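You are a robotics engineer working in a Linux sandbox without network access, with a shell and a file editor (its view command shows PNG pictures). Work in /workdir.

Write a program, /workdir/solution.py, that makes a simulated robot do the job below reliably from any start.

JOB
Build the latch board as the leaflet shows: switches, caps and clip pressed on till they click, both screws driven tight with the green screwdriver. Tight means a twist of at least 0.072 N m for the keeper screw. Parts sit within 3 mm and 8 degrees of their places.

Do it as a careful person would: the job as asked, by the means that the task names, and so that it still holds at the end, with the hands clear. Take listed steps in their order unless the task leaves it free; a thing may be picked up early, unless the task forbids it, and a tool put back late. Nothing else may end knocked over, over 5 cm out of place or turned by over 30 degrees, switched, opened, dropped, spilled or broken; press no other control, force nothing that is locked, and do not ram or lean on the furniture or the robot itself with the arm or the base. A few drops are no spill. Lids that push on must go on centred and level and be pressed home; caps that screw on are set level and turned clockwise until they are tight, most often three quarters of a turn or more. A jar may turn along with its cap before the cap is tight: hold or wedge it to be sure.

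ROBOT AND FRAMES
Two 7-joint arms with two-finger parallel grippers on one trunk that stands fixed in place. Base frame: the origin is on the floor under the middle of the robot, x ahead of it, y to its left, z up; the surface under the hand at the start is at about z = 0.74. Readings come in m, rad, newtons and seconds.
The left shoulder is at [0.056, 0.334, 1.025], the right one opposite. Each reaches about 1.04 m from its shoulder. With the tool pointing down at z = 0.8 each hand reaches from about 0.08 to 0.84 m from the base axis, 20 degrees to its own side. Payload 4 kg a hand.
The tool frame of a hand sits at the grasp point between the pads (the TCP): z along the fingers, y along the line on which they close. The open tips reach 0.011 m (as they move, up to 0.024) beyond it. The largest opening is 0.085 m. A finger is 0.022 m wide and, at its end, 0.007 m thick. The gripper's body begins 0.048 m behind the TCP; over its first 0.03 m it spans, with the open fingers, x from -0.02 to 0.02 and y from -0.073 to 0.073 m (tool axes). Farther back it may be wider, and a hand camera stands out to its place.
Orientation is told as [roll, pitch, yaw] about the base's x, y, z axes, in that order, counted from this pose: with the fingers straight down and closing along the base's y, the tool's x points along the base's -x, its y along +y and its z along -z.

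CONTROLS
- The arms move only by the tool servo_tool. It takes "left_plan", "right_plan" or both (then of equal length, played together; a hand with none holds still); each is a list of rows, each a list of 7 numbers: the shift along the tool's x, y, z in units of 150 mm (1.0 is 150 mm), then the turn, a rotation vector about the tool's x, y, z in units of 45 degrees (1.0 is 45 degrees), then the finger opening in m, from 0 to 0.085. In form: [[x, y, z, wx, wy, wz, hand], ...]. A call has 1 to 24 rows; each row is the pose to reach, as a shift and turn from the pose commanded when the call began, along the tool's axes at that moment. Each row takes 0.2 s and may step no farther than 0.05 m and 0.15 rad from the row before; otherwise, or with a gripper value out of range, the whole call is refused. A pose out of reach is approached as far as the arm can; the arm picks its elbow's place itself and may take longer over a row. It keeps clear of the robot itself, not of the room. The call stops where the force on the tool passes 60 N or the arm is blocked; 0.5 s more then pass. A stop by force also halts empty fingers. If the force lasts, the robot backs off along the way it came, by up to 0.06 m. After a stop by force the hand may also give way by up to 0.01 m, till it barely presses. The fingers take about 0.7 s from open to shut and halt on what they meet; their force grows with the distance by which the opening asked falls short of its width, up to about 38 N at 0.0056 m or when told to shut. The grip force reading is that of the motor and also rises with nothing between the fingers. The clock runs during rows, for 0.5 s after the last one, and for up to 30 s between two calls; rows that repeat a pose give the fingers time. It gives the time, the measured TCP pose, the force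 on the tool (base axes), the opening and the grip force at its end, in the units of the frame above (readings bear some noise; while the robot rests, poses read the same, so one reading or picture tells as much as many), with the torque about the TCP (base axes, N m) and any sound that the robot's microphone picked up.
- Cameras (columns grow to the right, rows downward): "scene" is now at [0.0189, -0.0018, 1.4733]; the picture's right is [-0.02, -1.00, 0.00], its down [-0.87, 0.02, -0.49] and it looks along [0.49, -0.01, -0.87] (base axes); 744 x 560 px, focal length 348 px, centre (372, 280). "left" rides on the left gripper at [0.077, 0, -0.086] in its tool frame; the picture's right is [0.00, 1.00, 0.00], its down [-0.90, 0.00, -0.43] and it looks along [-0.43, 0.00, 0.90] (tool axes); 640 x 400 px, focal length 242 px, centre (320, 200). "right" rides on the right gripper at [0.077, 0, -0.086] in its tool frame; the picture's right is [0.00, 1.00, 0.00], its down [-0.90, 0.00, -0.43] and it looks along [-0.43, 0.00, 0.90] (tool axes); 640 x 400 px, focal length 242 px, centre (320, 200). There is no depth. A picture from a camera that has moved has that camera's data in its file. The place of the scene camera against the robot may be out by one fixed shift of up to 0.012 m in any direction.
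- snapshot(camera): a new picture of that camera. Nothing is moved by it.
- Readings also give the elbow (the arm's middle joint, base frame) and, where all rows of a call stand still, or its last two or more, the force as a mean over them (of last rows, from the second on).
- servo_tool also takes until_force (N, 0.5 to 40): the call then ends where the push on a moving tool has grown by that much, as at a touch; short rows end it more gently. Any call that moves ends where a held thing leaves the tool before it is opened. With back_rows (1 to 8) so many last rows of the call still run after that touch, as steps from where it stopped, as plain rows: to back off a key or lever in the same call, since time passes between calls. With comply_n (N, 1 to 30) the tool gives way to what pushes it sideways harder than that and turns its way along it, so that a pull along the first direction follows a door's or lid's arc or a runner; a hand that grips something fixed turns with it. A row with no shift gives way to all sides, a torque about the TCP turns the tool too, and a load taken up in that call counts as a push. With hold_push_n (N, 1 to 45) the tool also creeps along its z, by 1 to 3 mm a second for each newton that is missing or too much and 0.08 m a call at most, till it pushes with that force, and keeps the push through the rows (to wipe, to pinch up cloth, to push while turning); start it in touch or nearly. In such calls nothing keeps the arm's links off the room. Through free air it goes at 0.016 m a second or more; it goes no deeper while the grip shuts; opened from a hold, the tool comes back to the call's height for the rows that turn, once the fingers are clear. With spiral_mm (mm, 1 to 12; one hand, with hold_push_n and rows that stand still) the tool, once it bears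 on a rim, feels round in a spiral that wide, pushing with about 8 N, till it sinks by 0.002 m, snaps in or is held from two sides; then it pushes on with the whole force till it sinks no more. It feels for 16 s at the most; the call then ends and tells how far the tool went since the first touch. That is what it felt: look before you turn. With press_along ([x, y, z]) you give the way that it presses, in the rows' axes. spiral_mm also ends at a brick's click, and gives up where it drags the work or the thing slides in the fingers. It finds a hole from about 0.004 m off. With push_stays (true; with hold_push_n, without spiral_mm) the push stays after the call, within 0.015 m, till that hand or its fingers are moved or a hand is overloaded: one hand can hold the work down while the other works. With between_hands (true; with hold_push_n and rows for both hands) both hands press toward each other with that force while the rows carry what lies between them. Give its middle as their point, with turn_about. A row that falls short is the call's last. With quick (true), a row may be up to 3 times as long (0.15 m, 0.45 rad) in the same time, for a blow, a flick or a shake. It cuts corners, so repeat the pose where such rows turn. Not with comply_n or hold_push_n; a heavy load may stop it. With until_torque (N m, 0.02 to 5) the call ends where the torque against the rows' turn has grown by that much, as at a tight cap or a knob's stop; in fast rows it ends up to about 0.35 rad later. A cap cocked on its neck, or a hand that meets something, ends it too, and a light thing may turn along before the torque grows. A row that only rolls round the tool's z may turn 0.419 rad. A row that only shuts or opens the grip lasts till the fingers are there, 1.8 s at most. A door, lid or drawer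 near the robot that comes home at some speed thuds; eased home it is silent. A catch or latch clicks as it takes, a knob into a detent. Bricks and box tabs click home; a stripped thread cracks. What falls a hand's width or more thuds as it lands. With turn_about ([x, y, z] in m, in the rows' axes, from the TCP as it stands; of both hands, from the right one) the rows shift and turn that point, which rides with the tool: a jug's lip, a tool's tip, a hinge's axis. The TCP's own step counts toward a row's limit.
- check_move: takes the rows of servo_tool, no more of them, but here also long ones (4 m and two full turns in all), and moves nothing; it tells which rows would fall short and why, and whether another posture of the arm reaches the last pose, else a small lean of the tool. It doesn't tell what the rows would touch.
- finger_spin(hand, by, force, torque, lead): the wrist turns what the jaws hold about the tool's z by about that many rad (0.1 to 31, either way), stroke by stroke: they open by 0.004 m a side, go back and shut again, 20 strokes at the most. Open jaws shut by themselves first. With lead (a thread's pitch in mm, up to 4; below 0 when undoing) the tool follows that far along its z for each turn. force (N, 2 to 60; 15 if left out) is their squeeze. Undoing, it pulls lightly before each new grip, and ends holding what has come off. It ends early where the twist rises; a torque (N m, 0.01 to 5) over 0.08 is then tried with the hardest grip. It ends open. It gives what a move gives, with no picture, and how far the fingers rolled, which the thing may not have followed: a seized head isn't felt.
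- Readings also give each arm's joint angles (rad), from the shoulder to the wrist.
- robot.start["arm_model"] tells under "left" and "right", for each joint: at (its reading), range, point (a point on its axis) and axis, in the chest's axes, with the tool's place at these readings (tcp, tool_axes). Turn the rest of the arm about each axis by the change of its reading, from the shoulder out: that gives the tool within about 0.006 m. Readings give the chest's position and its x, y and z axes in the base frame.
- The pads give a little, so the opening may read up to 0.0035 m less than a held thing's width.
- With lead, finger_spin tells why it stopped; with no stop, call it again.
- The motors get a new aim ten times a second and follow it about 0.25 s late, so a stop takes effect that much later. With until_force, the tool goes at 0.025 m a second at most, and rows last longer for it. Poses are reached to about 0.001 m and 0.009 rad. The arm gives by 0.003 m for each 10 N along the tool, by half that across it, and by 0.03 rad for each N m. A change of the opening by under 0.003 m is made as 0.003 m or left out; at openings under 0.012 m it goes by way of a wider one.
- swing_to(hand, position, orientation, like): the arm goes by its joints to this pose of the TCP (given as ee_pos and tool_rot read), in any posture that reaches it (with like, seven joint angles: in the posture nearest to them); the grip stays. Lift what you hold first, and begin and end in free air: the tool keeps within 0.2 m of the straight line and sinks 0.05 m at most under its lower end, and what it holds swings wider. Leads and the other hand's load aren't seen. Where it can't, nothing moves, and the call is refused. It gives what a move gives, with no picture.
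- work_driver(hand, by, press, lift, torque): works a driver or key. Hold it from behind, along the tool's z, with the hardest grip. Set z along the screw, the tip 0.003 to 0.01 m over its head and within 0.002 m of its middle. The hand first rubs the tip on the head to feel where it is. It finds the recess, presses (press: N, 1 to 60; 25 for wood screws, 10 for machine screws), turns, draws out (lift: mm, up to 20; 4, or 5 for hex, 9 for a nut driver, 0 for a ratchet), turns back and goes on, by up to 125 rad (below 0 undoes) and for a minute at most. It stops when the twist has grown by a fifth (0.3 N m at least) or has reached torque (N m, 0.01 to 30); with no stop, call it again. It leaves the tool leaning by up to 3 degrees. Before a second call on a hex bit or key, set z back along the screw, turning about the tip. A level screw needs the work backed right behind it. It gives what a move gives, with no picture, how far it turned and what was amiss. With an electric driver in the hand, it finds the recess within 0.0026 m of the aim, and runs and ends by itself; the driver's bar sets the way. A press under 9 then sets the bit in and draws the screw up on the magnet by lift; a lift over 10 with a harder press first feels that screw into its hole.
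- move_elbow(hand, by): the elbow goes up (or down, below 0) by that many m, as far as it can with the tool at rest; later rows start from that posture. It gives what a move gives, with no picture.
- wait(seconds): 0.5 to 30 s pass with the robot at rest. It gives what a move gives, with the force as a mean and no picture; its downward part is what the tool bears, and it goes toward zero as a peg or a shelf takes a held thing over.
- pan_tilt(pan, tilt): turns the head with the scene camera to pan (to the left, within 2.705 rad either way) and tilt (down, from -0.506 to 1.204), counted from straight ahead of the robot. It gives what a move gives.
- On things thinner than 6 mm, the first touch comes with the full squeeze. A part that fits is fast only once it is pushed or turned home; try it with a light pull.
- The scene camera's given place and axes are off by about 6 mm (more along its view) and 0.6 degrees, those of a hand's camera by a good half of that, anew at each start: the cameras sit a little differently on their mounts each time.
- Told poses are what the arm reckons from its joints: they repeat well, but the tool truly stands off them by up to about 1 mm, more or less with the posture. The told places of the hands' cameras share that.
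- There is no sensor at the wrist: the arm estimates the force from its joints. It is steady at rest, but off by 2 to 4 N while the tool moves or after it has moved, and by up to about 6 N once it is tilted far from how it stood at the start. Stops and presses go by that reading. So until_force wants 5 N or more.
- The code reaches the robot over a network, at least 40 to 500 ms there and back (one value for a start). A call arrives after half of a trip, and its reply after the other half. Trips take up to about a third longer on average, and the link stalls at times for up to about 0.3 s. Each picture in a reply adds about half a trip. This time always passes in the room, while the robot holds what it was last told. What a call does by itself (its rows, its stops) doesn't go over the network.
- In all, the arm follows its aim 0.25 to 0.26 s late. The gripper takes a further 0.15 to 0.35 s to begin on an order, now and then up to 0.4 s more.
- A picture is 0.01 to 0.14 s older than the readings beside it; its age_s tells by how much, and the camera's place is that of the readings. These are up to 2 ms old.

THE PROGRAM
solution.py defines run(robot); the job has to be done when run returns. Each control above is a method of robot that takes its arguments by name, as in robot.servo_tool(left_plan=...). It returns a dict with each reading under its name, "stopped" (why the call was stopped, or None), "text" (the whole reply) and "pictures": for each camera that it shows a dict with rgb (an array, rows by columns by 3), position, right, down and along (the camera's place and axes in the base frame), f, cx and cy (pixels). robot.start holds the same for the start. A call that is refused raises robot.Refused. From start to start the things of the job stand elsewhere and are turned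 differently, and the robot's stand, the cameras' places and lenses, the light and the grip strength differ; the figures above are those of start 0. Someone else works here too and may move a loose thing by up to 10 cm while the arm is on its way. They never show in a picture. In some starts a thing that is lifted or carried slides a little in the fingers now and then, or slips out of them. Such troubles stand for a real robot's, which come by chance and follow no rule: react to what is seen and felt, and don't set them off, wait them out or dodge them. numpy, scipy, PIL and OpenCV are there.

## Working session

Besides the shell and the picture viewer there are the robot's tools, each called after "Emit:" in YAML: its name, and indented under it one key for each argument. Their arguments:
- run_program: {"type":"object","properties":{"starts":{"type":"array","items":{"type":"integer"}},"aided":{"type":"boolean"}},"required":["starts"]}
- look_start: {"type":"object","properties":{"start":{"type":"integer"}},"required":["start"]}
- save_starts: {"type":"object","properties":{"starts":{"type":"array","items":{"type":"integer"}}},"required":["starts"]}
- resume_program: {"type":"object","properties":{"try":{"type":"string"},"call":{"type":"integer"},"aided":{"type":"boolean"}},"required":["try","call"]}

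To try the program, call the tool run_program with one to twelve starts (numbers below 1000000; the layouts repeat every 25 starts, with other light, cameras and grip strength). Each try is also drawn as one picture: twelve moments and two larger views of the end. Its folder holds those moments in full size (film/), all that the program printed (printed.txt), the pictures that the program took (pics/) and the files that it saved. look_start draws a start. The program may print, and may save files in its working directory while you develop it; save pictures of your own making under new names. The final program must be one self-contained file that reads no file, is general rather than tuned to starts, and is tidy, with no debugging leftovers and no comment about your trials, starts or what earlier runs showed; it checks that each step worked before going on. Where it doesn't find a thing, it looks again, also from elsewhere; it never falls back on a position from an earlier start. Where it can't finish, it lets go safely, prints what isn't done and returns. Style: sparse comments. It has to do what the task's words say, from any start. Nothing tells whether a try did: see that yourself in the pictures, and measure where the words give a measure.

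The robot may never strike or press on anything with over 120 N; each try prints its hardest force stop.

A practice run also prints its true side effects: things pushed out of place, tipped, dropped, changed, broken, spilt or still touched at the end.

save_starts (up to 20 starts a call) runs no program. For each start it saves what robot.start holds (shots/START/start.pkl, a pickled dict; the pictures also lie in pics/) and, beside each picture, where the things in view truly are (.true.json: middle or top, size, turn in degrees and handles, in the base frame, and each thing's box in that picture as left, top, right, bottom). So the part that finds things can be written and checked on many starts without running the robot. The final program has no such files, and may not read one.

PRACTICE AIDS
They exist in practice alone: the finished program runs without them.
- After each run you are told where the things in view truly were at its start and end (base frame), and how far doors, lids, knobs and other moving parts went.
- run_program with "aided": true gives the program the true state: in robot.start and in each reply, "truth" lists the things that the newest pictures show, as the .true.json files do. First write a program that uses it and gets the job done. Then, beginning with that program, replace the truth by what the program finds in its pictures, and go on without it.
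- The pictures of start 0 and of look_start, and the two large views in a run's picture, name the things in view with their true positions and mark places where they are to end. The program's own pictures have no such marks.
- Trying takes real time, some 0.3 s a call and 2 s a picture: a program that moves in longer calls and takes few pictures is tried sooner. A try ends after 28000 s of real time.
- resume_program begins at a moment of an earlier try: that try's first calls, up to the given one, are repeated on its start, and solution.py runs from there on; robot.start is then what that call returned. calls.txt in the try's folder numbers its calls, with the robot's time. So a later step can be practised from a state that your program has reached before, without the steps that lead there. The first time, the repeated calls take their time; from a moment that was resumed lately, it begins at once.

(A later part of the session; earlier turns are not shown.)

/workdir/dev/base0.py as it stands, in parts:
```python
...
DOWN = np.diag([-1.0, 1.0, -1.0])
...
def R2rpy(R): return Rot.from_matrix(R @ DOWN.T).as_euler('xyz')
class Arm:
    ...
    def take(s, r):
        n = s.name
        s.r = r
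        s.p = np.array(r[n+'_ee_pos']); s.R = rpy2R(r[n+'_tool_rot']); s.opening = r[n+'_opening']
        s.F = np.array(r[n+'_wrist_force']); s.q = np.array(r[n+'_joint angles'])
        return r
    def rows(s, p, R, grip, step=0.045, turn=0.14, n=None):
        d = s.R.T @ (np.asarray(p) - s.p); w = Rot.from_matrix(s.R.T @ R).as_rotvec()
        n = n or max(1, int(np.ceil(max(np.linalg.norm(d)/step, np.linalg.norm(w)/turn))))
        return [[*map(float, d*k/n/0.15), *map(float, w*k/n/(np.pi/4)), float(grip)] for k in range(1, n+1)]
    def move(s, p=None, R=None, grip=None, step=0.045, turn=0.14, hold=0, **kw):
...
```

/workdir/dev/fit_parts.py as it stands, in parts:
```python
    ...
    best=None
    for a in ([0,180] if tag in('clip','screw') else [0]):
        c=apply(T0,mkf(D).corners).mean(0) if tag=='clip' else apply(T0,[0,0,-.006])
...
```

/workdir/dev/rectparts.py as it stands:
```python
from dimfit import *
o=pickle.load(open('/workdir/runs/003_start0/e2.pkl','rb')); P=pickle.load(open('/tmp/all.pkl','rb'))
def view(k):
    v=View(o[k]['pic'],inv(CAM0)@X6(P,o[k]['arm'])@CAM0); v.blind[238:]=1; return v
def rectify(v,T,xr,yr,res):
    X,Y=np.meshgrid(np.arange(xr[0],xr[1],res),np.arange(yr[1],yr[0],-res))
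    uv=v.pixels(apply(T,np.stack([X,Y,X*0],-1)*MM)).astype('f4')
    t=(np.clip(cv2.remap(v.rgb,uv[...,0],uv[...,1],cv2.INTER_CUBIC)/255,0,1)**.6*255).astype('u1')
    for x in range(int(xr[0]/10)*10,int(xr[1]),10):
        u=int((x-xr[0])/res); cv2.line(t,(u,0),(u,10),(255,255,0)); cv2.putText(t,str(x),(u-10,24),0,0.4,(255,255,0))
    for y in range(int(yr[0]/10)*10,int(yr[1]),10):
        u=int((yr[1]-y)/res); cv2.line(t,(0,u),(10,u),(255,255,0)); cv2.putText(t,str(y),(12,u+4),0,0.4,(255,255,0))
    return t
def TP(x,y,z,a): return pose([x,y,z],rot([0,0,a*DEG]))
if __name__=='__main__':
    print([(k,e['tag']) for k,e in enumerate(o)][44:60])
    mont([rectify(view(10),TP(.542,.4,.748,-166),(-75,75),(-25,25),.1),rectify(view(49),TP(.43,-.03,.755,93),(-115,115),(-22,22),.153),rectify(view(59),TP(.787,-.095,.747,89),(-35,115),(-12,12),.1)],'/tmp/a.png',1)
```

View /tmp/a.png

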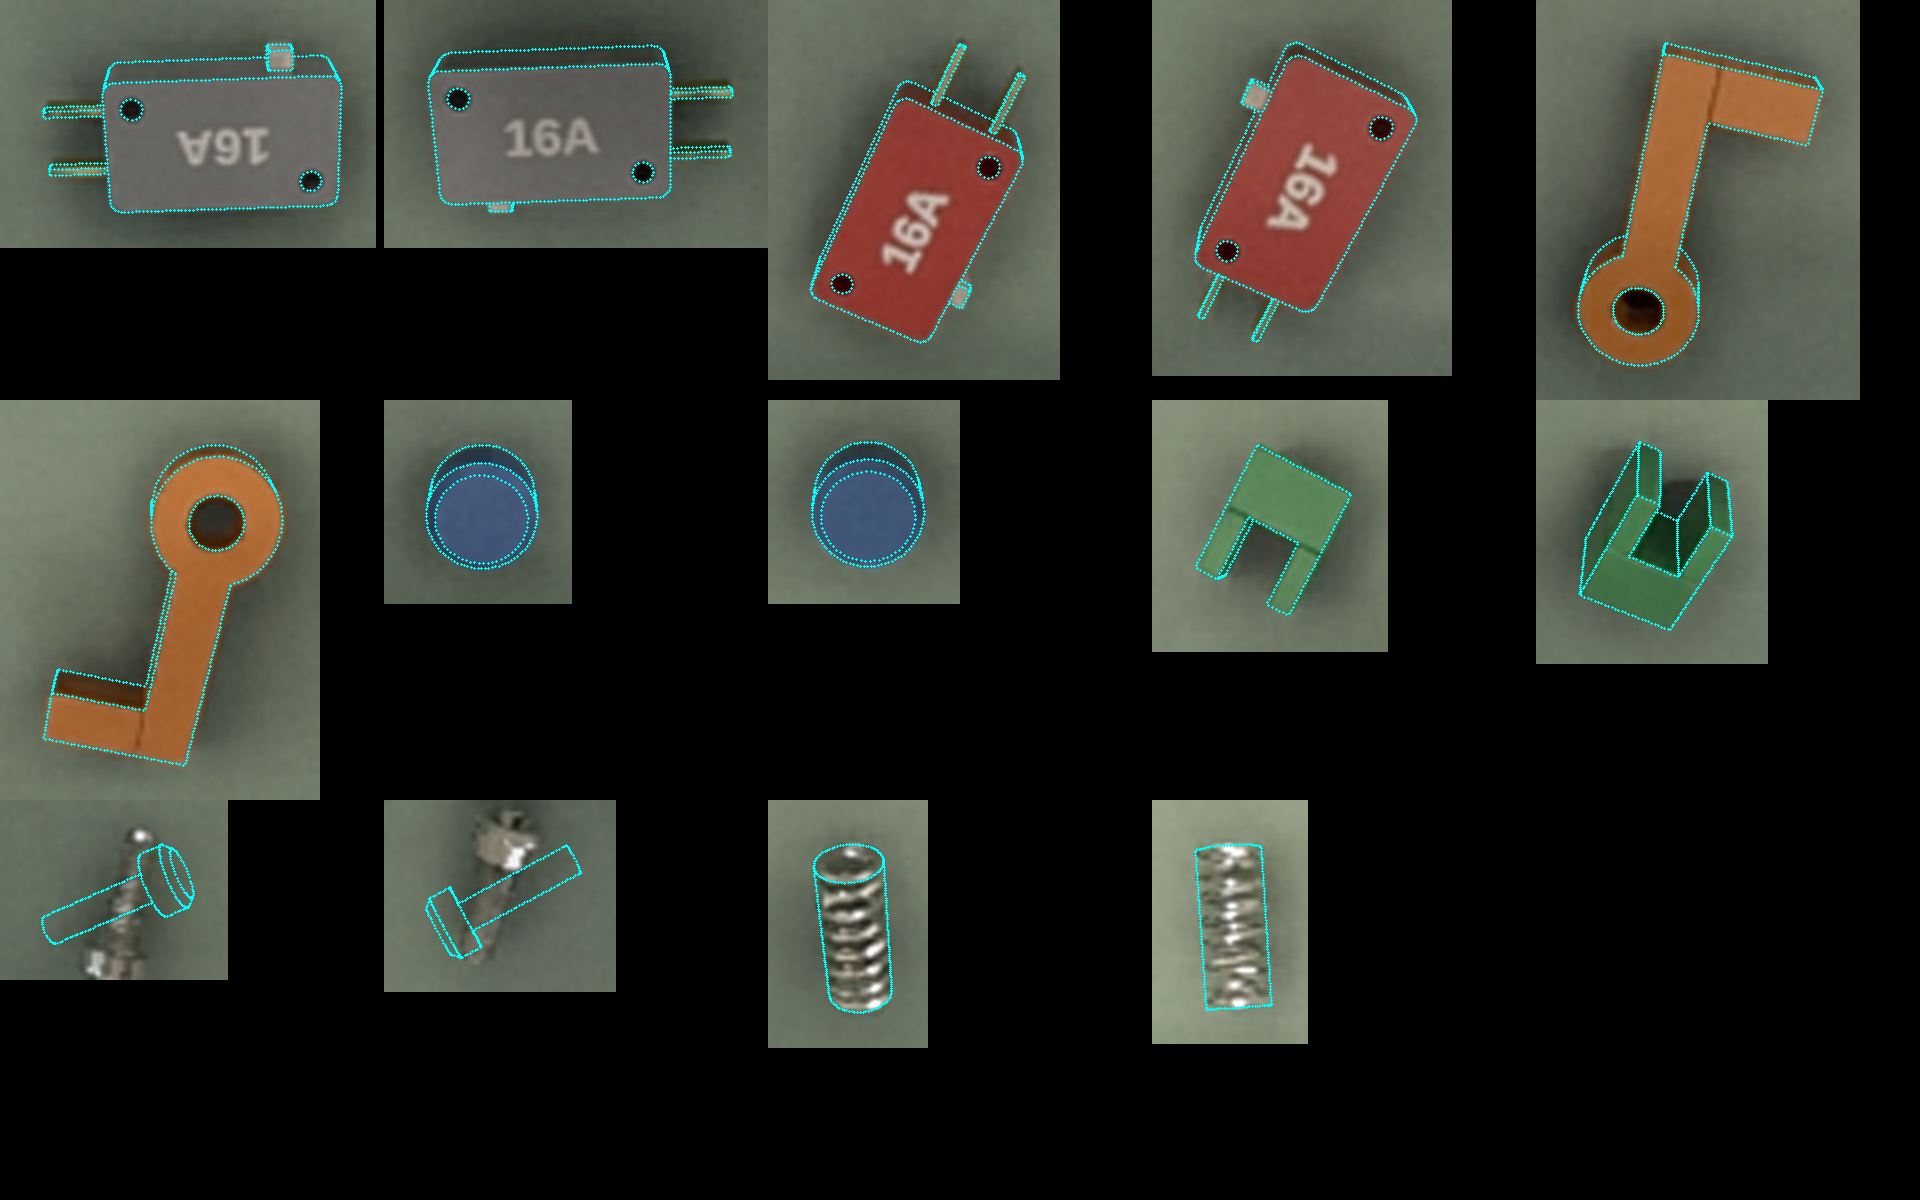

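```bash
cd /workdir/dev; sed -i "s/for a in (\[0,180\] if tag in('clip','screw') else \[0\]):/for a in (range(0,360,15) if tag in('screw',) else [0]):/" fit_parts.py; python3 fit_parts.py screw | sed 's/reach.*; reach/reach/'; cd ..; cat > dev/e3.py <<'EOF'
def Ryp(yaw, pitch=0): return Rot.from_euler('yz',[np.radians(pitch),np.radians(yaw)]).as_matrix() @ DOWN
def run(robot):
    np.set_printoptions(precision=2,suppress=True,linewidth=200)
    L = Arm(robot,'left')
    L.move([0.66,0.12,0.86],Ryp(90)); 
    r=robot.snapshot(camera='left'); print(r['text'], list(r))
    r=L.take(robot.wait(seconds=1)); print(r['text'])
    p0,R0=L.p.copy(),L.R.copy(); cmd=np.zeros(3)
    def show(tag,r):
        L.take(r); print(tag, cmd*1000,'err',(L.p-p0-cmd)*1000,np.degrees(Rot.from_matrix(L.R@R0.T).as_rotvec()),L.F,r['time'])
    for d in [(.3,0,0)]*4+[(-.3,0,0)]*4+[(0,.3,0)]*4+[(0,-.3,0)]*4+[(0,0,-10),(0,0,-10),(0,0,20),(20,0,0),(-20,0,0),(0,20,0),(0,-20,0)]:
        d=np.array(d)/1000; cmd=cmd+d
        show('mv',robot.servo_tool(left_plan=[[*map(float,R0.T@d/0.15),0,0,0,0.085]]))
        if np.linalg.norm(d)>0.001:
            show('  w',robot.wait(seconds=0.5)); show('  w',robot.wait(seconds=1))
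    for yaw in (90,180,270):
        L.move([0.66,0.12,0.86],Ryp(yaw))
        r=robot.snapshot(camera='left'); c=r['pictures']['left']
        L.take(robot.wait(seconds=1)); c2=robot.snapshot(camera='left')['pictures']['left']
        print(yaw,(np.array(c2['position'])-L.p-L.R@np.array([.0766,0,-.0861]))*1000,(np.array(c2['position'])-c['position'])*1000)
    r=robot.check_move(left_plan=L.rows([0.85,0.0,0.8],Ryp(270),0.085,n=3)); print(r)
    r=robot.check_move(left_plan=L.rows([0.6,0.2,0.8],Ryp(400),0.085,n=3)); print(r)
    t=L.r['time']; r=L.take(robot.swing_to(hand='left',position=[0.35,0.15,0.85],orientation=list(map(float,R2rpy(Ryp(20)))))); print(r['text'],r['time']-t)
    for w,pitch in ((0.085,0),(0.015,0),(0.0,0),(0.008,30),(0.008,45)):
        R=Ryp(180,pitch); tip=0.011+np.sqrt(.0575**2-(w/2-.0057)**2)-.044
        z=0.74+tip*np.cos(np.radians(pitch))+0.011*np.sin(np.radians(pitch))
        L.move([0.36,0.15,0.82],Ryp(100),grip=w); L.move([0.36,0.15,z+0.008],R,hold=2)
        r=L.move([0.36,0.15,z-0.008],R,step=0.001,until_force=6); print(w,pitch,r['stopped'],(L.p[2]-z)*1000,L.F)
        L.take(robot.wait(seconds=1)); print('   ',(L.p[2]-z)*1000,L.F)
        for k in range(3):
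            r=L.take(robot.servo_tool(left_plan=[[*map(float,R.T@np.array([0,0,0.001])/0.15),0,0,0,w]]*3)); print('   up',(L.p[2]-z)*1000,L.F)
    print(r['text'])
    L.move([0.36,0.15,0.9])
EOF
cat dev/base0.py dev/e3.py > solution.py
```

```text
screw 0.3317901647253377 240 [526.366  86.712 744.615]
reach 1.5 rms 0.272 mad 0.405; 
L=16.10 r=1.56 R=3.97 h=4.25 Tx=-0.18 Ty=0.04 Tz=0.38(0.4) Tu=-2.00(1.0) Tv=0.35(1.9) Tw=-1.38(0.5)
```

Emit:
run_program:
  starts: [0]
  aided: true

```text
start 0: the program ran to its end; ended at 195 s after 116 calls; force stops 0; side effects: none; picture: runs/004_start0/film.png
truly, at the start (base frame, m): cam lever middle [0.417, 0.224, 0.744], turned -12.0 degrees; cam lever middle [0.852, 0.365, 0.744], turned 9.0 degrees; latch slide middle [0.542, 0.4, 0.744], turned -166.0 degrees; return spring middle [0.716, -0.169, 0.745], turned 4.0 degrees; keeper bar middle [0.787, -0.095, 0.744], turned 89.0 degrees; black microswitch middle [0.759, 0.267, 0.745], turned -128.0 degrees; red microswitch middle [0.682, 0.264, 0.745], turned 154.0 degrees; grey microswitch middle [0.617, 0.299, 0.745], turned -178.0 degrees; push cap middle [0.745, -0.017, 0.745], turned 166.0 degrees; push cap middle [0.608, 0.245, 0.745], turned 118.0 degrees; push cap middle [0.541, 0.039, 0.745], turned 137.0 degrees; push cap middle [0.508, 0.3, 0.745], turned 147.0 degrees; wire clip middle [0.753, -0.236, 0.747], turned 153.0 degrees; keeper screw middle [0.472, 0.086, 0.743], turned 158.0 degrees; keeper screw middle [0.528, 0.093, 0.743], turned 16.0 degrees; screw rest middle [0.605, -0.145, 0.749], turned -90.0 degrees
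truly, at the end (base frame, m): cam lever middle [0.417, 0.224, 0.744], turned -12.0 degrees; cam lever middle [0.852, 0.365, 0.744], turned 9.0 degrees; return spring middle [0.716, -0.169, 0.745], turned 4.0 degrees; keeper bar middle [0.787, -0.095, 0.744], turned 89.0 degrees; black microswitch middle [0.759, 0.267, 0.745], turned -128.0 degrees; red microswitch middle [0.682, 0.264, 0.745], turned 154.0 degrees; grey microswitch middle [0.617, 0.299, 0.745], turned -178.0 degrees; push cap middle [0.745, -0.017, 0.745], turned 166.0 degrees; push cap middle [0.608, 0.245, 0.745], turned 118.0 degrees; push cap middle [0.541, 0.039, 0.745], turned 137.0 degrees; push cap middle [0.508, 0.3, 0.745], turned 147.0 degrees; wire clip middle [0.753, -0.236, 0.747], turned 153.0 degrees; keeper screw middle [0.472, 0.086, 0.743], turned 158.0 degrees; keeper screw middle [0.528, 0.093, 0.743], turned 16.0 degrees; green screwdriver middle [0.428, -0.023, 0.755], turned 93.0 degrees; screw rest middle [0.605, -0.145, 0.749], turned -90.0 degrees
s asked; the commanded pose now lies on the row's line, as far along as the tool got -0.2815572382866005 [-2.  1.  1.]
    -0.2815572382866005 [-1.9  1.2  0.8]
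   up 0.6184427617134114 [-2.   0.9 -0.3]
   up 1.6184427617134123 [-1.5  0.7 -0.9]
   up 2.718442761713402 [-1.5  0.7 -1.2]
0.015 0 stopped in row 12 (left hand): the force on the tool changed by as much as was asked; the commanded pose now lies on the row's line, as far along as the tool got -0.37181918123008195 [-0.1  0.9  0.1]
    -0.37181918123008195 [-0.4  0.7 -0.7]
   up 0.6281808187699189 [-0.1  0.5 -1.5]
   up 1.8281808187698978 [ 0.3  0.4 -1.9]
   up 2.8281808187698987 [ 0.   0.7 -2.2]
0.0 0 stopped in row 12 (left hand): the force on the tool changed by as much as was asked; the commanded pose now lies on the row's line, as far along as the tool got -0.4167807552993841 [-0.2  0.1  2.4]
    -0.4167807552993841 [0.  0.2 2.1]
   up 0.3832192447005278 [0.  0.4 1.1]
   up 1.5832192447006177 [0.6 0.4 0.1]
   up 2.6832192447006076 [ 0.4  0.3 -0.2]
0.008 30 stopped in row 13 (left hand): the force on the tool changed by as much as was asked; the commanded pose now lies on the row's line, as far along as the tool got -0.2958540398082521 [ 2.8  0.9 -0.1]
    -0.2958540398082521 [ 3.4  1.  -0.7]
   up 0.7041459601917488 [ 3.5  1.1 -1.7]
   up 1.5041459601917717 [ 3.1  1.7 -1.6]
   up 2.5041459601917726 [ 3.   1.8 -1.9]
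0.008 45 None 0.5154830536013844 [ 3.2  1.7 14.2]
    0.5154830536013844 [ 3.2  1.6 14.2]
   up 0.5154830536013844 [ 3.3  1.7 14.1]
   up 0.5154830536013844 [ 4.6  1.3 11.9]
   up 0.6154830536014844 [5.2 0.5 9.8]
time: 193.7
left_ee_pos: [0.373, 0.1325, 0.7657]
left_tool_rot: [-0.08, 0.724, 3.06]
left_wrist_force: [5.2, 0.5, 9.8]
left_mean force: [5.11, 0.59, 9.86]
left_moment: [-0.19, -0.21, -0.2]
left_opening: 0.008
left_grip_force: 0.2
left_joint angles: [0.323, 1.452, -1.23, 2.534, 1.955, 1.988, -2.806]
left_elbow: [0.4591, 0.2072, 1.0809]
right_ee_pos: [0.5236, -0.1453, 1.0148]
right_tool_rot: [0.004, 0.0, 0.0]
right_wrist_force: [-0.5, 0.2, -2.6]
right_mean force: [-0.43, 0.26, -2.61]
right_moment: [0.0, 0.02, 0.09]
right_opening: 0.0853
right_grip_force: 0.1
right_joint angles: [-0.024, 0.572, -0.703, 1.314, 0.361, 1.381, 2.477]
right_elbow: [0.284, -0.343, 1.381]
left joints allow a turn about the tool's z of: [5.934, -0.175]
chest position: [-0.0001, -0.0001, 1.0248]
chest axes: [[1.0, 0.0, 0.0001], [0.0, 1.0, 0.0001], [-0.0001, -0.0001, 1.0]]
head pan, tilt: [-0.023, 1.054]
```

```bash
cd /workdir; cat runs/004*/printed.txt | cut -c1-700 | grep -v "^right_\|^chest\|^head" | head -64
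```

```text
taken ['stopped', 'text', 'taken', 'truth', 'pictures']
time: 6.0
left_ee_pos: [0.6596, 0.1207, 0.8608]
left_tool_rot: [-0.002, -0.003, 1.569]
left_wrist_force: [0.3, 0.8, -1.0]
left_mean force: [0.23, 0.72, -0.92]
left_moment: [-0.12, -0.03, 0.04]
left_opening: 0.0853
left_grip_force: 0.0
left_joint angles: [0.093, 1.023, -0.649, 0.958, 0.565, 1.312, 0.942]
left_elbow: [0.416, 0.3039, 1.248]
mv [0.3 0.  0. ] err [ 0.4 -1.2 -1. ] [0. 0. 0.] [-0.2  1.3  0. ] 7.8
mv [0.6 0.  0. ] err [ 0.2 -1.  -0.8] [0. 0. 0.] [-0.2  1.4  0. ] 8.7
mv [0.9 0.  0. ] err [-0.1 -1.  -0.9] [0. 0. 0.] [-0.1  1.4  0. ] 9.7
mv [1.2 0.  0. ] err [-0.4 -1.  -0.9] [0. 0. 0.] [-0.1  1.5  0.1] 10.7
mv [0.9 0.  0. ] err [-0.1 -1.  -0.9] [0. 0. 0.] [-0.2  1.5  0. ] 11.7
mv [0.6 0.  0. ] err [ 0.2 -1.  -0.9] [0. 0. 0.] [-0.2  1.5  0. ] 12.7
mv [0.3 0.  0. ] err [ 0.5 -1.  -0.9] [0. 0. 0.] [-0.1  1.4  0. ] 13.6
mv [0. 0. 0.] err [-0.1 -1.2 -1.3] [0. 0. 0.] [0.8 0.4 0.3] 14.6
mv [0.  0.3 0. ] err [-0.  -1.6 -1.4] [0. 0. 0.] [0.9 0.4 0.3] 15.6
mv [0.  0.6 0. ] err [ 0.1 -0.4 -1.1] [0. 0. 0.] [1.3 0.  0.2] 16.6
mv [0.  0.9 0. ] err [ 0.1 -0.9 -1. ] [0. 0. 0.] [1.2 0.1 0.1] 17.6
mv [0.  1.2 0. ] err [ 0.1 -1.1 -1.1] [0. 0. 0.] [ 1.   0.  -0.2] 18.5
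mv [0.  0.9 0. ] err [ 0.3 -0.6 -1.1] [0. 0. 0.] [ 1.  -0.1 -0.2] 19.5
mv [0.  0.6 0. ] err [ 0.4 -0.3 -0.9] [0. 0. 0.] [ 1.  -0.1 -0.1] 20.5
mv [0.  0.3 0. ] err [ 0.3 -1.4 -0.7] [0. 0. 0.] [ 0.4  0.  -0.5] 21.5
mv [0. 0. 0.] err [ 0.2 -1.  -1. ] [0. 0. 0.] [ 0.4 -0.1 -0.5] 22.5
mv [  0.   0. -10.] err [ 0.3 -1.  -0.7] [0. 0. 0.] [0.3 0.  0.3] 23.5
  w [  0.   0. -10.] err [ 0.1 -0.9 -1. ] [0. 0. 0.] [0.7 0.  0.1] 24.8
  w [  0.   0. -10.] err [ 0.1 -0.9 -1. ] [0. 0. 0.] [0.6 0.  0.2] 26.6
mv [  0.   0. -20.] err [ 0.5 -1.3 -0.6] [0. 0. 0.] [1.  0.9 0.3] 27.5
  w [  0.   0. -20.] err [ 0.3 -1.4 -0.5] [0. 0. 0.] [1.  0.9 0. ] 28.8
  w [  0.   0. -20.] err [ 0.3 -1.3 -0.5] [0. 0. 0.] [1.1 1.  0. ] 30.6
mv [0. 0. 0.] err [ 0.2 -0.7 -1.2] [0. 0. 0.] [ 1.   2.4 -1.3] 31.6
  w [0. 0. 0.] err [ 0.3 -0.7 -1.2] [0. 0. 0.] [ 0.8  2.4 -0.7] 32.9
  w [0. 0. 0.] err [ 0.3 -0.7 -1.2] [0. 0. 0.] [ 0.9  2.3 -0.8] 34.6
mv [20.  0.  0.] err [ 0.  -0.9 -1.1] [-0.06  0.11 -0.11] [-1.6  1.5 -1.3] 35.6
  w [20.  0.  0.] err [ 0.1 -0.4 -0.9] [ 0.06 -0.   -0.  ] [-1.4  1.5 -1.2] 36.9
  w [20.  0.  0.] err [ 0.1 -0.4 -1. ] [ 0.06 -0.   -0.  ] [-1.4  1.5 -1.2] 38.7
mv [0. 0. 0.] err [-0.2  0.2 -0.9] [ 0.06 -0.11 -0.  ] [-0.3 -1.3  0.6] 39.7
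  w [0. 0. 0.] err [ 0.  -0.1 -1.1] [ 0.06 -0.   -0.  ] [-0.1 -1.5  0.7] 41.0
  w [0. 0. 0.] err [-0.1 -0.1 -1. ] [ 0.06 -0.   -0.  ] [-0.2 -1.5  0.6] 42.8
mv [ 0. 20.  0.] err [ 0.7 -0.3 -0.8] [ 0.06 -0.   -0.  ] [-0.4  1.  -1.8] 43.9
  w [ 0. 20.  0.] err [ 0.6 -0.7 -1.2] [ 0.06 -0.   -0.  ] [-0.4  0.8 -1.9] 45.2
  w [ 0. 20.  0.] err [ 0.7 -0.7 -1.1] [ 0.06 -0.   -0.  ] [-0.5  0.8 -1.9] 47.0
mv [0. 0. 0.] err [-0.1 -0.6 -0.7] [ 0.06 -0.   -0.  ] [ 1.2  0.2 -0.2] 48.1
  w [0. 0. 0.] err [-0.1 -0.4 -0.5] [ 0.06 -0.   -0.  ] [ 1.2  0.3 -0.2] 49.4
  w [0. 0. 0.] err [-0.1 -0.4 -0.6] [ 0.06 -0.   -0.  ] [ 1.2  0.2 -0.1] 51.2
90 [ 0.61 -0.22  0.54] [0.  0.  0.1]
180 [ 0.84 -0.29  0.43] [ 0.   0.  -0.2]
270 [ 0.81 -0.23  0.48] [ 0.   0.1 -0.3]
{'stopped': None, 'text': 'left hand would fall short: row 2, 3 (row 2: joint 4 at its end (1 is at the shoulder); short by 0.059 m and 0.0 rad; no clear posture reaches the last pose from here)', 'left hand would fall short': 'row 2, 3 (row 2: joint 4 at its end (1 is at the shoulder); short by 0.059 m and 0.0 rad; no clear posture reaches the last pose from here)', 'truth': [{'name': 'cam lever', 'centre': [0.417, 0.224, 0.744], 'size': [0.041, 0.024, 0.009], 'yaw': -12.0, 'tilt': 0, 'foot_top_z': [0.74, 0.749]}, {'name': 'cam lever', 'centre': [0.852, 0.365, 0.744], 'size': [0.041, 0.024, 0.009], 'yaw': 9.0, 'tilt': 0, 'foot_top_z': [0.74, 0.749]}, {'name': 'latch slide', 'centre': [0.542
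{'stopped': None, 'text': 'left hand would fall short: row 3 (row 3: joint 7 at its end (1 is at the shoulder); short by 0.011 m and 0.209 rad; another posture of the arm reaches the last pose)', 'left hand would fall short': 'row 3 (row 3: joint 7 at its end (1 is at the shoulder); short by 0.011 m and 0.209 rad; another posture of the arm reaches the last pose)', 'truth': [{'name': 'cam lever', 'centre': [0.417, 0.224, 0.744], 'size': [0.041, 0.024, 0.009], 'yaw': -12.0, 'tilt': 0, 'foot_top_z': [0.74, 0.749]}, {'name': 'cam lever', 'centre': [0.852, 0.365, 0.744], 'size': [0.041, 0.024, 0.009], 'yaw': 9.0, 'tilt': 0, 'foot_top_z': [0.74, 0.749]}, {'name': 'latch slide', 'centre': [0.542, 
time: 77.4
left_ee_pos: [0.3497, 0.1502, 0.85]
left_tool_rot: [-0.002, 0.002, 0.353]
left_wrist_force: [1.9, 0.2, 1.0]
left_moment: [0.08, 0.18, 0.0]
left_opening: 0.0853
left_grip_force: 0.1
left_joint angles: [-0.246, 0.737, -1.199, 2.108, 0.883, 0.939, 1.325]
left_elbow: [0.3277, 0.407, 1.3401]
0.085 0 stopped in row 12 (left hand): the force on the tool changed by as much as was asked; the commanded pose now lies on the row's line, as far along as the tool got -0.2815572382866005 [-2.  1.  1.]
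    -0.2815572382866005 [-1.9  1.2  0.8]
```

```bash
cd /workdir; ls -la . src dev runs; cat src/00_head.py src/10_shapes.py src/20_fit.py
```

```text
.:
total 36
drwxr-xr-x  8 agent agent 4096 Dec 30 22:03 .
drwxr-xr-x 22 root  root  4096 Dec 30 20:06 ..
drwxr-xr-x  2 agent agent 4096 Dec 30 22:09 dev
drwxr-xr-x  2 agent agent 4096 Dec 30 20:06 pics
drwxr-xr-x  5 agent agent 4096 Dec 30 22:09 runs
drwxr-xr-x 14 agent agent 4096 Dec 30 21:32 shots
-rw-r--r--  1 agent agent 3989 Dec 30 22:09 solution.py
drwxr-xr-x  2 agent agent 4096 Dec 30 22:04 src
drwxr-xr-x  3 agent agent 4096 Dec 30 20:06 start0

dev:
total 68
drwxr-xr-x 2 agent agent 4096 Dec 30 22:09 .
drwxr-xr-x 8 agent agent 4096 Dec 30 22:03 ..
-rw-r--r-- 1 agent agent 1638 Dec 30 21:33 base0.py
-rw-r--r-- 1 agent agent 5080 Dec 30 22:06 dimfit.py
-rw-r--r-- 1 agent agent  977 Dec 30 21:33 e1.py
-rw-r--r-- 1 agent agent 2153 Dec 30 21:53 e2.py
-rw-r--r-- 1 agent agent 2351 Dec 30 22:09 e3.py
-rw-r--r-- 1 agent agent 2707 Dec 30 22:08 fit_all.py
-rw-r--r-- 1 agent agent 2603 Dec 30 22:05 fit_board.py
-rw-r--r-- 1 agent agent 1448 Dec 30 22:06 fit_fing.py
-rw-r--r-- 1 agent agent 3442 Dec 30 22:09 fit_parts.py
-rw-r--r-- 1 agent agent  655 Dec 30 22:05 he.py
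-rw-r--r-- 1 agent agent  243 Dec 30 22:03 lib.py
-rw-r--r-- 1 agent agent  591 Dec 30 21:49 mont.py
-rw-r--r-- 1 agent agent 1192 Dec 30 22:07 rectparts.py
-rw-r--r-- 1 agent agent 1004 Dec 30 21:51 top.py

runs:
total 20
drwxr-xr-x 5 agent agent 4096 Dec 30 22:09 .
drwxr-xr-x 8 agent agent 4096 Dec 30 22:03 ..
drwxr-xr-x 4 agent agent 4096 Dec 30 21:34 002_start0
drwxr-xr-x 4 agent agent 4096 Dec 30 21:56 003_start0
drwxr-xr-x 4 agent agent 4096 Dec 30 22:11 004_start0

src:
total 28
drwxr-xr-x 2 agent agent 4096 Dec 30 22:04 .
drwxr-xr-x 8 agent agent 4096 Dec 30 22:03 ..
-rw-r--r-- 1 agent agent 1206 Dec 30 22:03 00_head.py
-rw-r--r-- 1 agent agent 4896 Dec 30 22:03 10_shapes.py
-rw-r--r-- 1 agent agent 5713 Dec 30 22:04 20_fit.py
"""Builds the latch board: finds the parts, seats them in the leaflet's order and drives the two screws."""
import itertools

import cv2
import numpy as np
from scipy import ndimage
from scipy.spatial.transform import Rotation

MM = 0.001
DEG = np.pi / 180
EX, EY, EZ = np.eye(3)


# ---------------------------------------------------------------- poses (4 x 4 matrices)

def pose(p=(0, 0, 0), R=None):
    T = np.eye(4)
    T[:3, 3] = p
    if R is not None:
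        T[:3, :3] = R
    return T


def rot(vector):
    return Rotation.from_rotvec(np.asarray(vector, float)).as_matrix()


def rotvec(R):
    return Rotation.from_matrix(R[:3, :3]).as_rotvec()


def turn(axis, angle):
    return pose(R=rot(np.asarray(axis, float) * angle))


def inv(T):
    return pose(-T[:3, :3].T @ T[:3, 3], T[:3, :3].T)


def apply(T, points):
    return np.asarray(points) @ T[:3, :3].T + T[:3, 3]


def shifted(T, d):
    return pose(T[:3, 3] + d, T[:3, :3])


def unit(v):
    v = np.asarray(v, float)
    return v / np.maximum(np.linalg.norm(v, axis=-1, keepdims=True), 1e-12)


def wrap(angle):
    return (angle + np.pi) % (2 * np.pi) - np.pi


def dist(a, b):
    return float(np.linalg.norm(np.asarray(a) - b))


# ---------------------------------------------------------------- shapes (given in mm)

class Solid:
    """A convex body made of stacked rings of corners."""

    def __init__(self, rings, edges=True):
        self.rings = np.asarray(rings, float) * MM
        self.drawn = edges
        self.corners = self.rings.reshape(-1, 3)
        a, b = self.rings[:-1], self.rings[1:]
        self.sides = unit(np.cross(np.roll(b, -1, 1) - a, b - np.roll(a, -1, 1)))
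        self.axis = unit(np.cross(self.rings[0, 1] - self.rings[0, 0], self.rings[0, 2] - self.rings[0, 1]))
        self.normals = np.vstack([self.sides.reshape(-1, 3), -self.axis, self.axis])
        self.offsets = (self.corners @ self.normals.T).max(0)

    def moved(self, T):
        return Solid(apply(T, self.rings) / MM, self.drawn)

    def depth(self, points):
        return (self.offsets - points @ self.normals.T).min(-1)

    def hides(self, eye, points):
        if np.linalg.norm(np.cross(unit(points - eye), self.corners.mean(0) - eye), axis=1).min() > \
                np.linalg.norm(np.ptp(self.corners, axis=0)):
            return np.zeros(len(points), bool)
        rate = (points - eye) @ self.normals.T
        rate[np.abs(rate) < 1e-12] = 1e-12
        t = (self.offsets - self.normals @ eye) / rate
        return np.maximum(np.where(rate < 0, t, 0).max(1), 0) < np.minimum(np.where(rate > 0, t, 1).min(1), 1)

    def edges(self):
        k, n = self.rings.shape[:2]
        for i, j in itertools.product(range(k), range(n)):
            yield (self.rings[i, j], self.rings[i, (j + 1) % n],
                   self.sides[i - 1, j] if i else -self.axis, self.sides[i, j] if i < k - 1 else self.axis)
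            if i < k - 1:
                yield self.rings[i, j], self.rings[i + 1, j], self.sides[i, j - 1], self.sides[i, j]


def oval(x, y, r, n=24):
    a = 2 * np.pi * (np.arange(n) + 0.5) / n
    return np.c_[x + r * np.cos(a), y + r * np.sin(a)]


def rect(x0, x1, y0, y1, r=0):
    corners = [(x1 - r, y1 - r), (x0 + r, y1 - r), (x0 + r, y0 + r), (x1 - r, y0 + r)]
    if not r:
        return np.array(corners, float)
    return np.array([(x + r * np.cos(a), y + r * np.sin(a)) for k, (x, y) in enumerate(corners)
                     for a in (k + np.arange(4) / 3) * np.pi / 2])


def level(outline, z):
    return np.c_[outline, np.full(len(outline), z)]


def prism(outline, z0, z1, edges=True):
    return Solid([level(outline, z0), level(outline, z1)], edges)


def box(x0, x1, y0, y1, z0, z1, edges=True):
    return prism(rect(x0, x1, y0, y1), z0, z1, edges)


def lathe(profile, x=0, y=0, n=24):
    return Solid([level(oval(x, y, r, n), z) for z, r in profile])


def spread(a, b, gap):
    n = max(1, int(round(dist(a, b) / gap)))
    return a + np.outer((np.arange(n) + 0.5) / n, b - a), np.tile(unit(b - a), (n, 1))


class Shape:
    """Solids, plus marks: (loop, facing) for the rims of holes and for printed lines."""

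    def __init__(self, solids, marks=(), gap=1.0):
        self.solids = solids
        self.corners = np.vstack([s.corners for s in solids])
        rows = []
        for solid in (s for s in solids if s.drawn):
            for a, b, n1, n2 in solid.edges():
                if n1 @ n2 < 0.9999:
                    p, t = spread(a, b, gap * MM)
                    rows.append(np.hstack([p, t, np.tile([*n1, *n2, solids.index(solid)], (len(p), 1))]))
        rows = np.vstack(rows)
        p, n1, n2 = rows[:, :3], rows[:, 6:9], rows[:, 9:12]
        sharp = np.sum(n1 * n2, 1) < 0.75
        buried = 0
        for step in (n1 + n2, n1 - n2, n2 - n1):
            probe = p + 0.15 * MM * unit(np.where(sharp[:, None], step, n1 + n2))
            buried = buried + np.any([(s.depth(probe) > 0) & (rows[:, 12] != k) for k, s in enumerate(solids)], 0)
        rows = np.c_[rows[:, :12], sharp][buried % 2 == 0]
        lines = [rows]
        for loop, facing in marks:
            for a, b in zip(loop * MM, np.roll(loop, -1, 0) * MM):
                p, t = spread(a, b, gap * MM)
                lines.append(np.hstack([p, t, np.tile([*facing, *facing, 1], (len(p), 1))]))
        rows = np.vstack(lines)
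        self.points, self.along, self.n1, self.n2 = (rows[:, k:k + 3] for k in (0, 3, 6, 9))
        self.sharp = rows[:, 12] > 0

    def hides(self, eye, points):
        points = points + 0.25 * MM * unit(eye - points)
        return np.any([s.hides(eye, points) for s in self.solids], 0)

    def outline(self, eye):
        """Indices of the edge points that show from this place."""
        view = unit(eye - self.points)
        f1, f2 = np.sum(view * self.n1, 1), np.sum(view * self.n2, 1)
        index = np.flatnonzero(((f1 > 0) != (f2 > 0)) | (self.sharp & (np.minimum(f1, f2) > 0)))
        lifted = self.points[index] + 0.05 * MM * unit(self.n1[index] + self.n2[index])
        return index[~self.hides(eye, lifted)] if len(index) else index


# ---------------------------------------------------------------- pictures and model fitting

class View:
    """A picture with its camera's pose. `blind` masks the pixels that the robot covers."""

    def __init__(self, picture, mount=np.eye(4)):
        axes = np.array([picture[k] for k in ("right", "down", "along")], float).T
        self.told = pose(picture["position"], Rotation.from_matrix(axes).as_matrix())
        self.T = self.told @ mount
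        self.f, self.centre = picture["f"], np.array([picture["cx"], picture["cy"]]) - 0.5
        self.rgb = np.asarray(picture["rgb"], np.float32)[..., :3]
        self.blind = np.zeros(self.rgb.shape[:2], np.uint8)
        smooth = cv2.GaussianBlur(self.rgb, (0, 0), 0.6)
        self.slopes = [cv2.Sobel(smooth, -1, *d, ksize=3, scale=1 / 8) for d in ((1, 0), (0, 1))]
        self.grain = max(float(np.median(np.linalg.norm(self.slopes[0], axis=2))), 0.3)

    @property
    def eye(self):
        return self.T[:3, 3]

    def pixels(self, points):
        local = apply(inv(self.T), points)
        return local[..., :2] / np.maximum(local[..., 2:], 0.005) * self.f + self.centre

    def ground(self, uv, z):
        uv = np.asarray(uv, float)
        rays = np.concatenate([(uv - self.centre) / self.f, np.ones_like(uv[..., :1])], -1) @ self.T[:3, :3].T
        return self.eye + rays * (z - self.eye[2]) / np.minimum(rays[..., 2:], -1e-3)

    def shows(self, uv):
        h, w = self.blind.shape
        u, v = np.rint(np.clip(uv[..., 0], 0, w - 1)).astype(int), np.rint(np.clip(uv[..., 1], 0, h - 1)).astype(int)
        return (u > 1) & (u < w - 2) & (v > 1) & (v < h - 2) & (self.blind[v, u] == 0)

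    def cover(self, shape, T, canvas=None, value=1):
        """Paints the shape's silhouette."""
        canvas = np.zeros(self.blind.shape, np.uint8) if canvas is None else canvas
        for solid in shape.solids:
            uv = np.clip(self.pixels(apply(T, solid.corners)), -4000, 4000)
            cv2.fillConvexPoly(canvas, cv2.convexHull(np.rint(uv * 16).astype(np.int32)), value, cv2.LINE_8, 4)
        return canvas

    def edge_near(self, uv, normal, reach):
        """How far along each normal the nearest clear edge lies, and how clear it is (0 to 1)."""
        steps = np.arange(-reach - 0.5, reach + 0.75, 0.5)
        at = (uv[:, None] + steps[:, None] * normal[:, None]).astype(np.float32)
        gx, gy = (cv2.remap(s, at[..., 0], at[..., 1], cv2.INTER_LINEAR) for s in self.slopes)
        nx, ny = normal[:, 0, None, None], normal[:, 1, None, None]
        across, aslant = np.linalg.norm(gx * nx + gy * ny, axis=2), np.linalg.norm(gx * ny - gy * nx, axis=2)
        left, mid, right = across[:, :-2], across[:, 1:-1], across[:, 2:]
        clear = np.clip(mid - aslant[:, 1:-1] - 1.5 * self.grain, 0, None)
        clear = clear / (clear + 4 * self.grain) * ((mid >= left) & (mid > right))
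        k = np.arange(len(uv)), np.argmax(clear * np.exp(-0.5 * (steps[1:-1] / reach) ** 2), 1)
        fine = 0.25 * (right[k] - left[k]) / np.maximum(2 * mid[k] - left[k] - right[k], 1e-6)
        return steps[1:-1][k[1]] + np.clip(fine, -0.5, 0.5), clear[k]


def visible_edges(shape, T, view, others=()):
    index = shape.outline(apply(inv(T), view.eye))
    points = apply(T, shape.points[index])
    keep = view.shows(view.pixels(points))
    for other, where in others:
        if keep.any():
            keep[keep] = ~other.hides(apply(inv(where), view.eye), apply(inv(where), points[keep]))
    return index[keep]


def edge_terms(shape, T, view, index, reach):
    """Misfit (px) and weight of each edge point, and how a shift of the point changes the misfit."""
    points = apply(T, shape.points[index])
    uv = view.pixels(points)
    way = view.pixels(points + 0.1 * MM * shape.along[index] @ T[:3, :3].T) - uv
    normal = unit(way[:, ::-1] * [1, -1])
    offset, clear = view.edge_near(uv, normal, reach)
    depth = (points - view.eye) @ view.T[:3, 2]
    pull = np.c_[normal * view.f, -np.sum(normal * (uv - view.centre), 1)] / depth[:, None] @ view.T[:3, :3].T
    return points, offset, clear, pull, np.minimum(np.linalg.norm(way, axis=1) * 10, 2)


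def fit(shape, T, views, slack, axes=np.eye(3), others=(), reaches=(6, 4, 3, 2, 1.5, 1.5), about=None):
    """Moves a shape till its edges lie on those in the views.

    slack: how far it may go along (m) and turn about (rad) the given axes. Returns the pose and the
    share of its edges that were found.
    """
    start, state, found = T, np.zeros(6), 0.0
    about = apply(T, shape.corners.mean(0)) if about is None else about
    for k, reach in enumerate(reaches):
        if k % 2 == 0:
            shown = [visible_edges(shape, T, view, others) for view in views]
        terms = [edge_terms(shape, T, view, index, reach) for view, index in zip(views, shown) if len(index)]
        if not terms:
            return start, 0.0
        points, offset, clear, pull, length = (np.concatenate(t) for t in zip(*terms))
        J = np.c_[pull @ axes, np.cross(points - about, pull) @ axes] * slack
        step = np.zeros(6)
        for _ in range(4):
            weight = clear * length / (1 + ((offset - J @ step) / (0.3 * reach)) ** 2) ** 2
            step = np.linalg.solve((J.T * weight) @ J + np.eye(6), (J.T * weight) @ offset - state)
        state += step
        shift, spin = axes @ (state * slack)[:3], axes @ (state * slack)[3:]
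        T = pose(about + shift, rot(spin)) @ pose(-about) @ start
        found = float(np.average(clear * np.exp(-0.5 * ((offset - J @ step) / 0.7) ** 2), weights=length))
    return T, found


def slack(shift, turn_deg):
    return np.r_[np.broadcast_to(shift, 3) * MM, np.broadcast_to(turn_deg, 3) * DEG]
```

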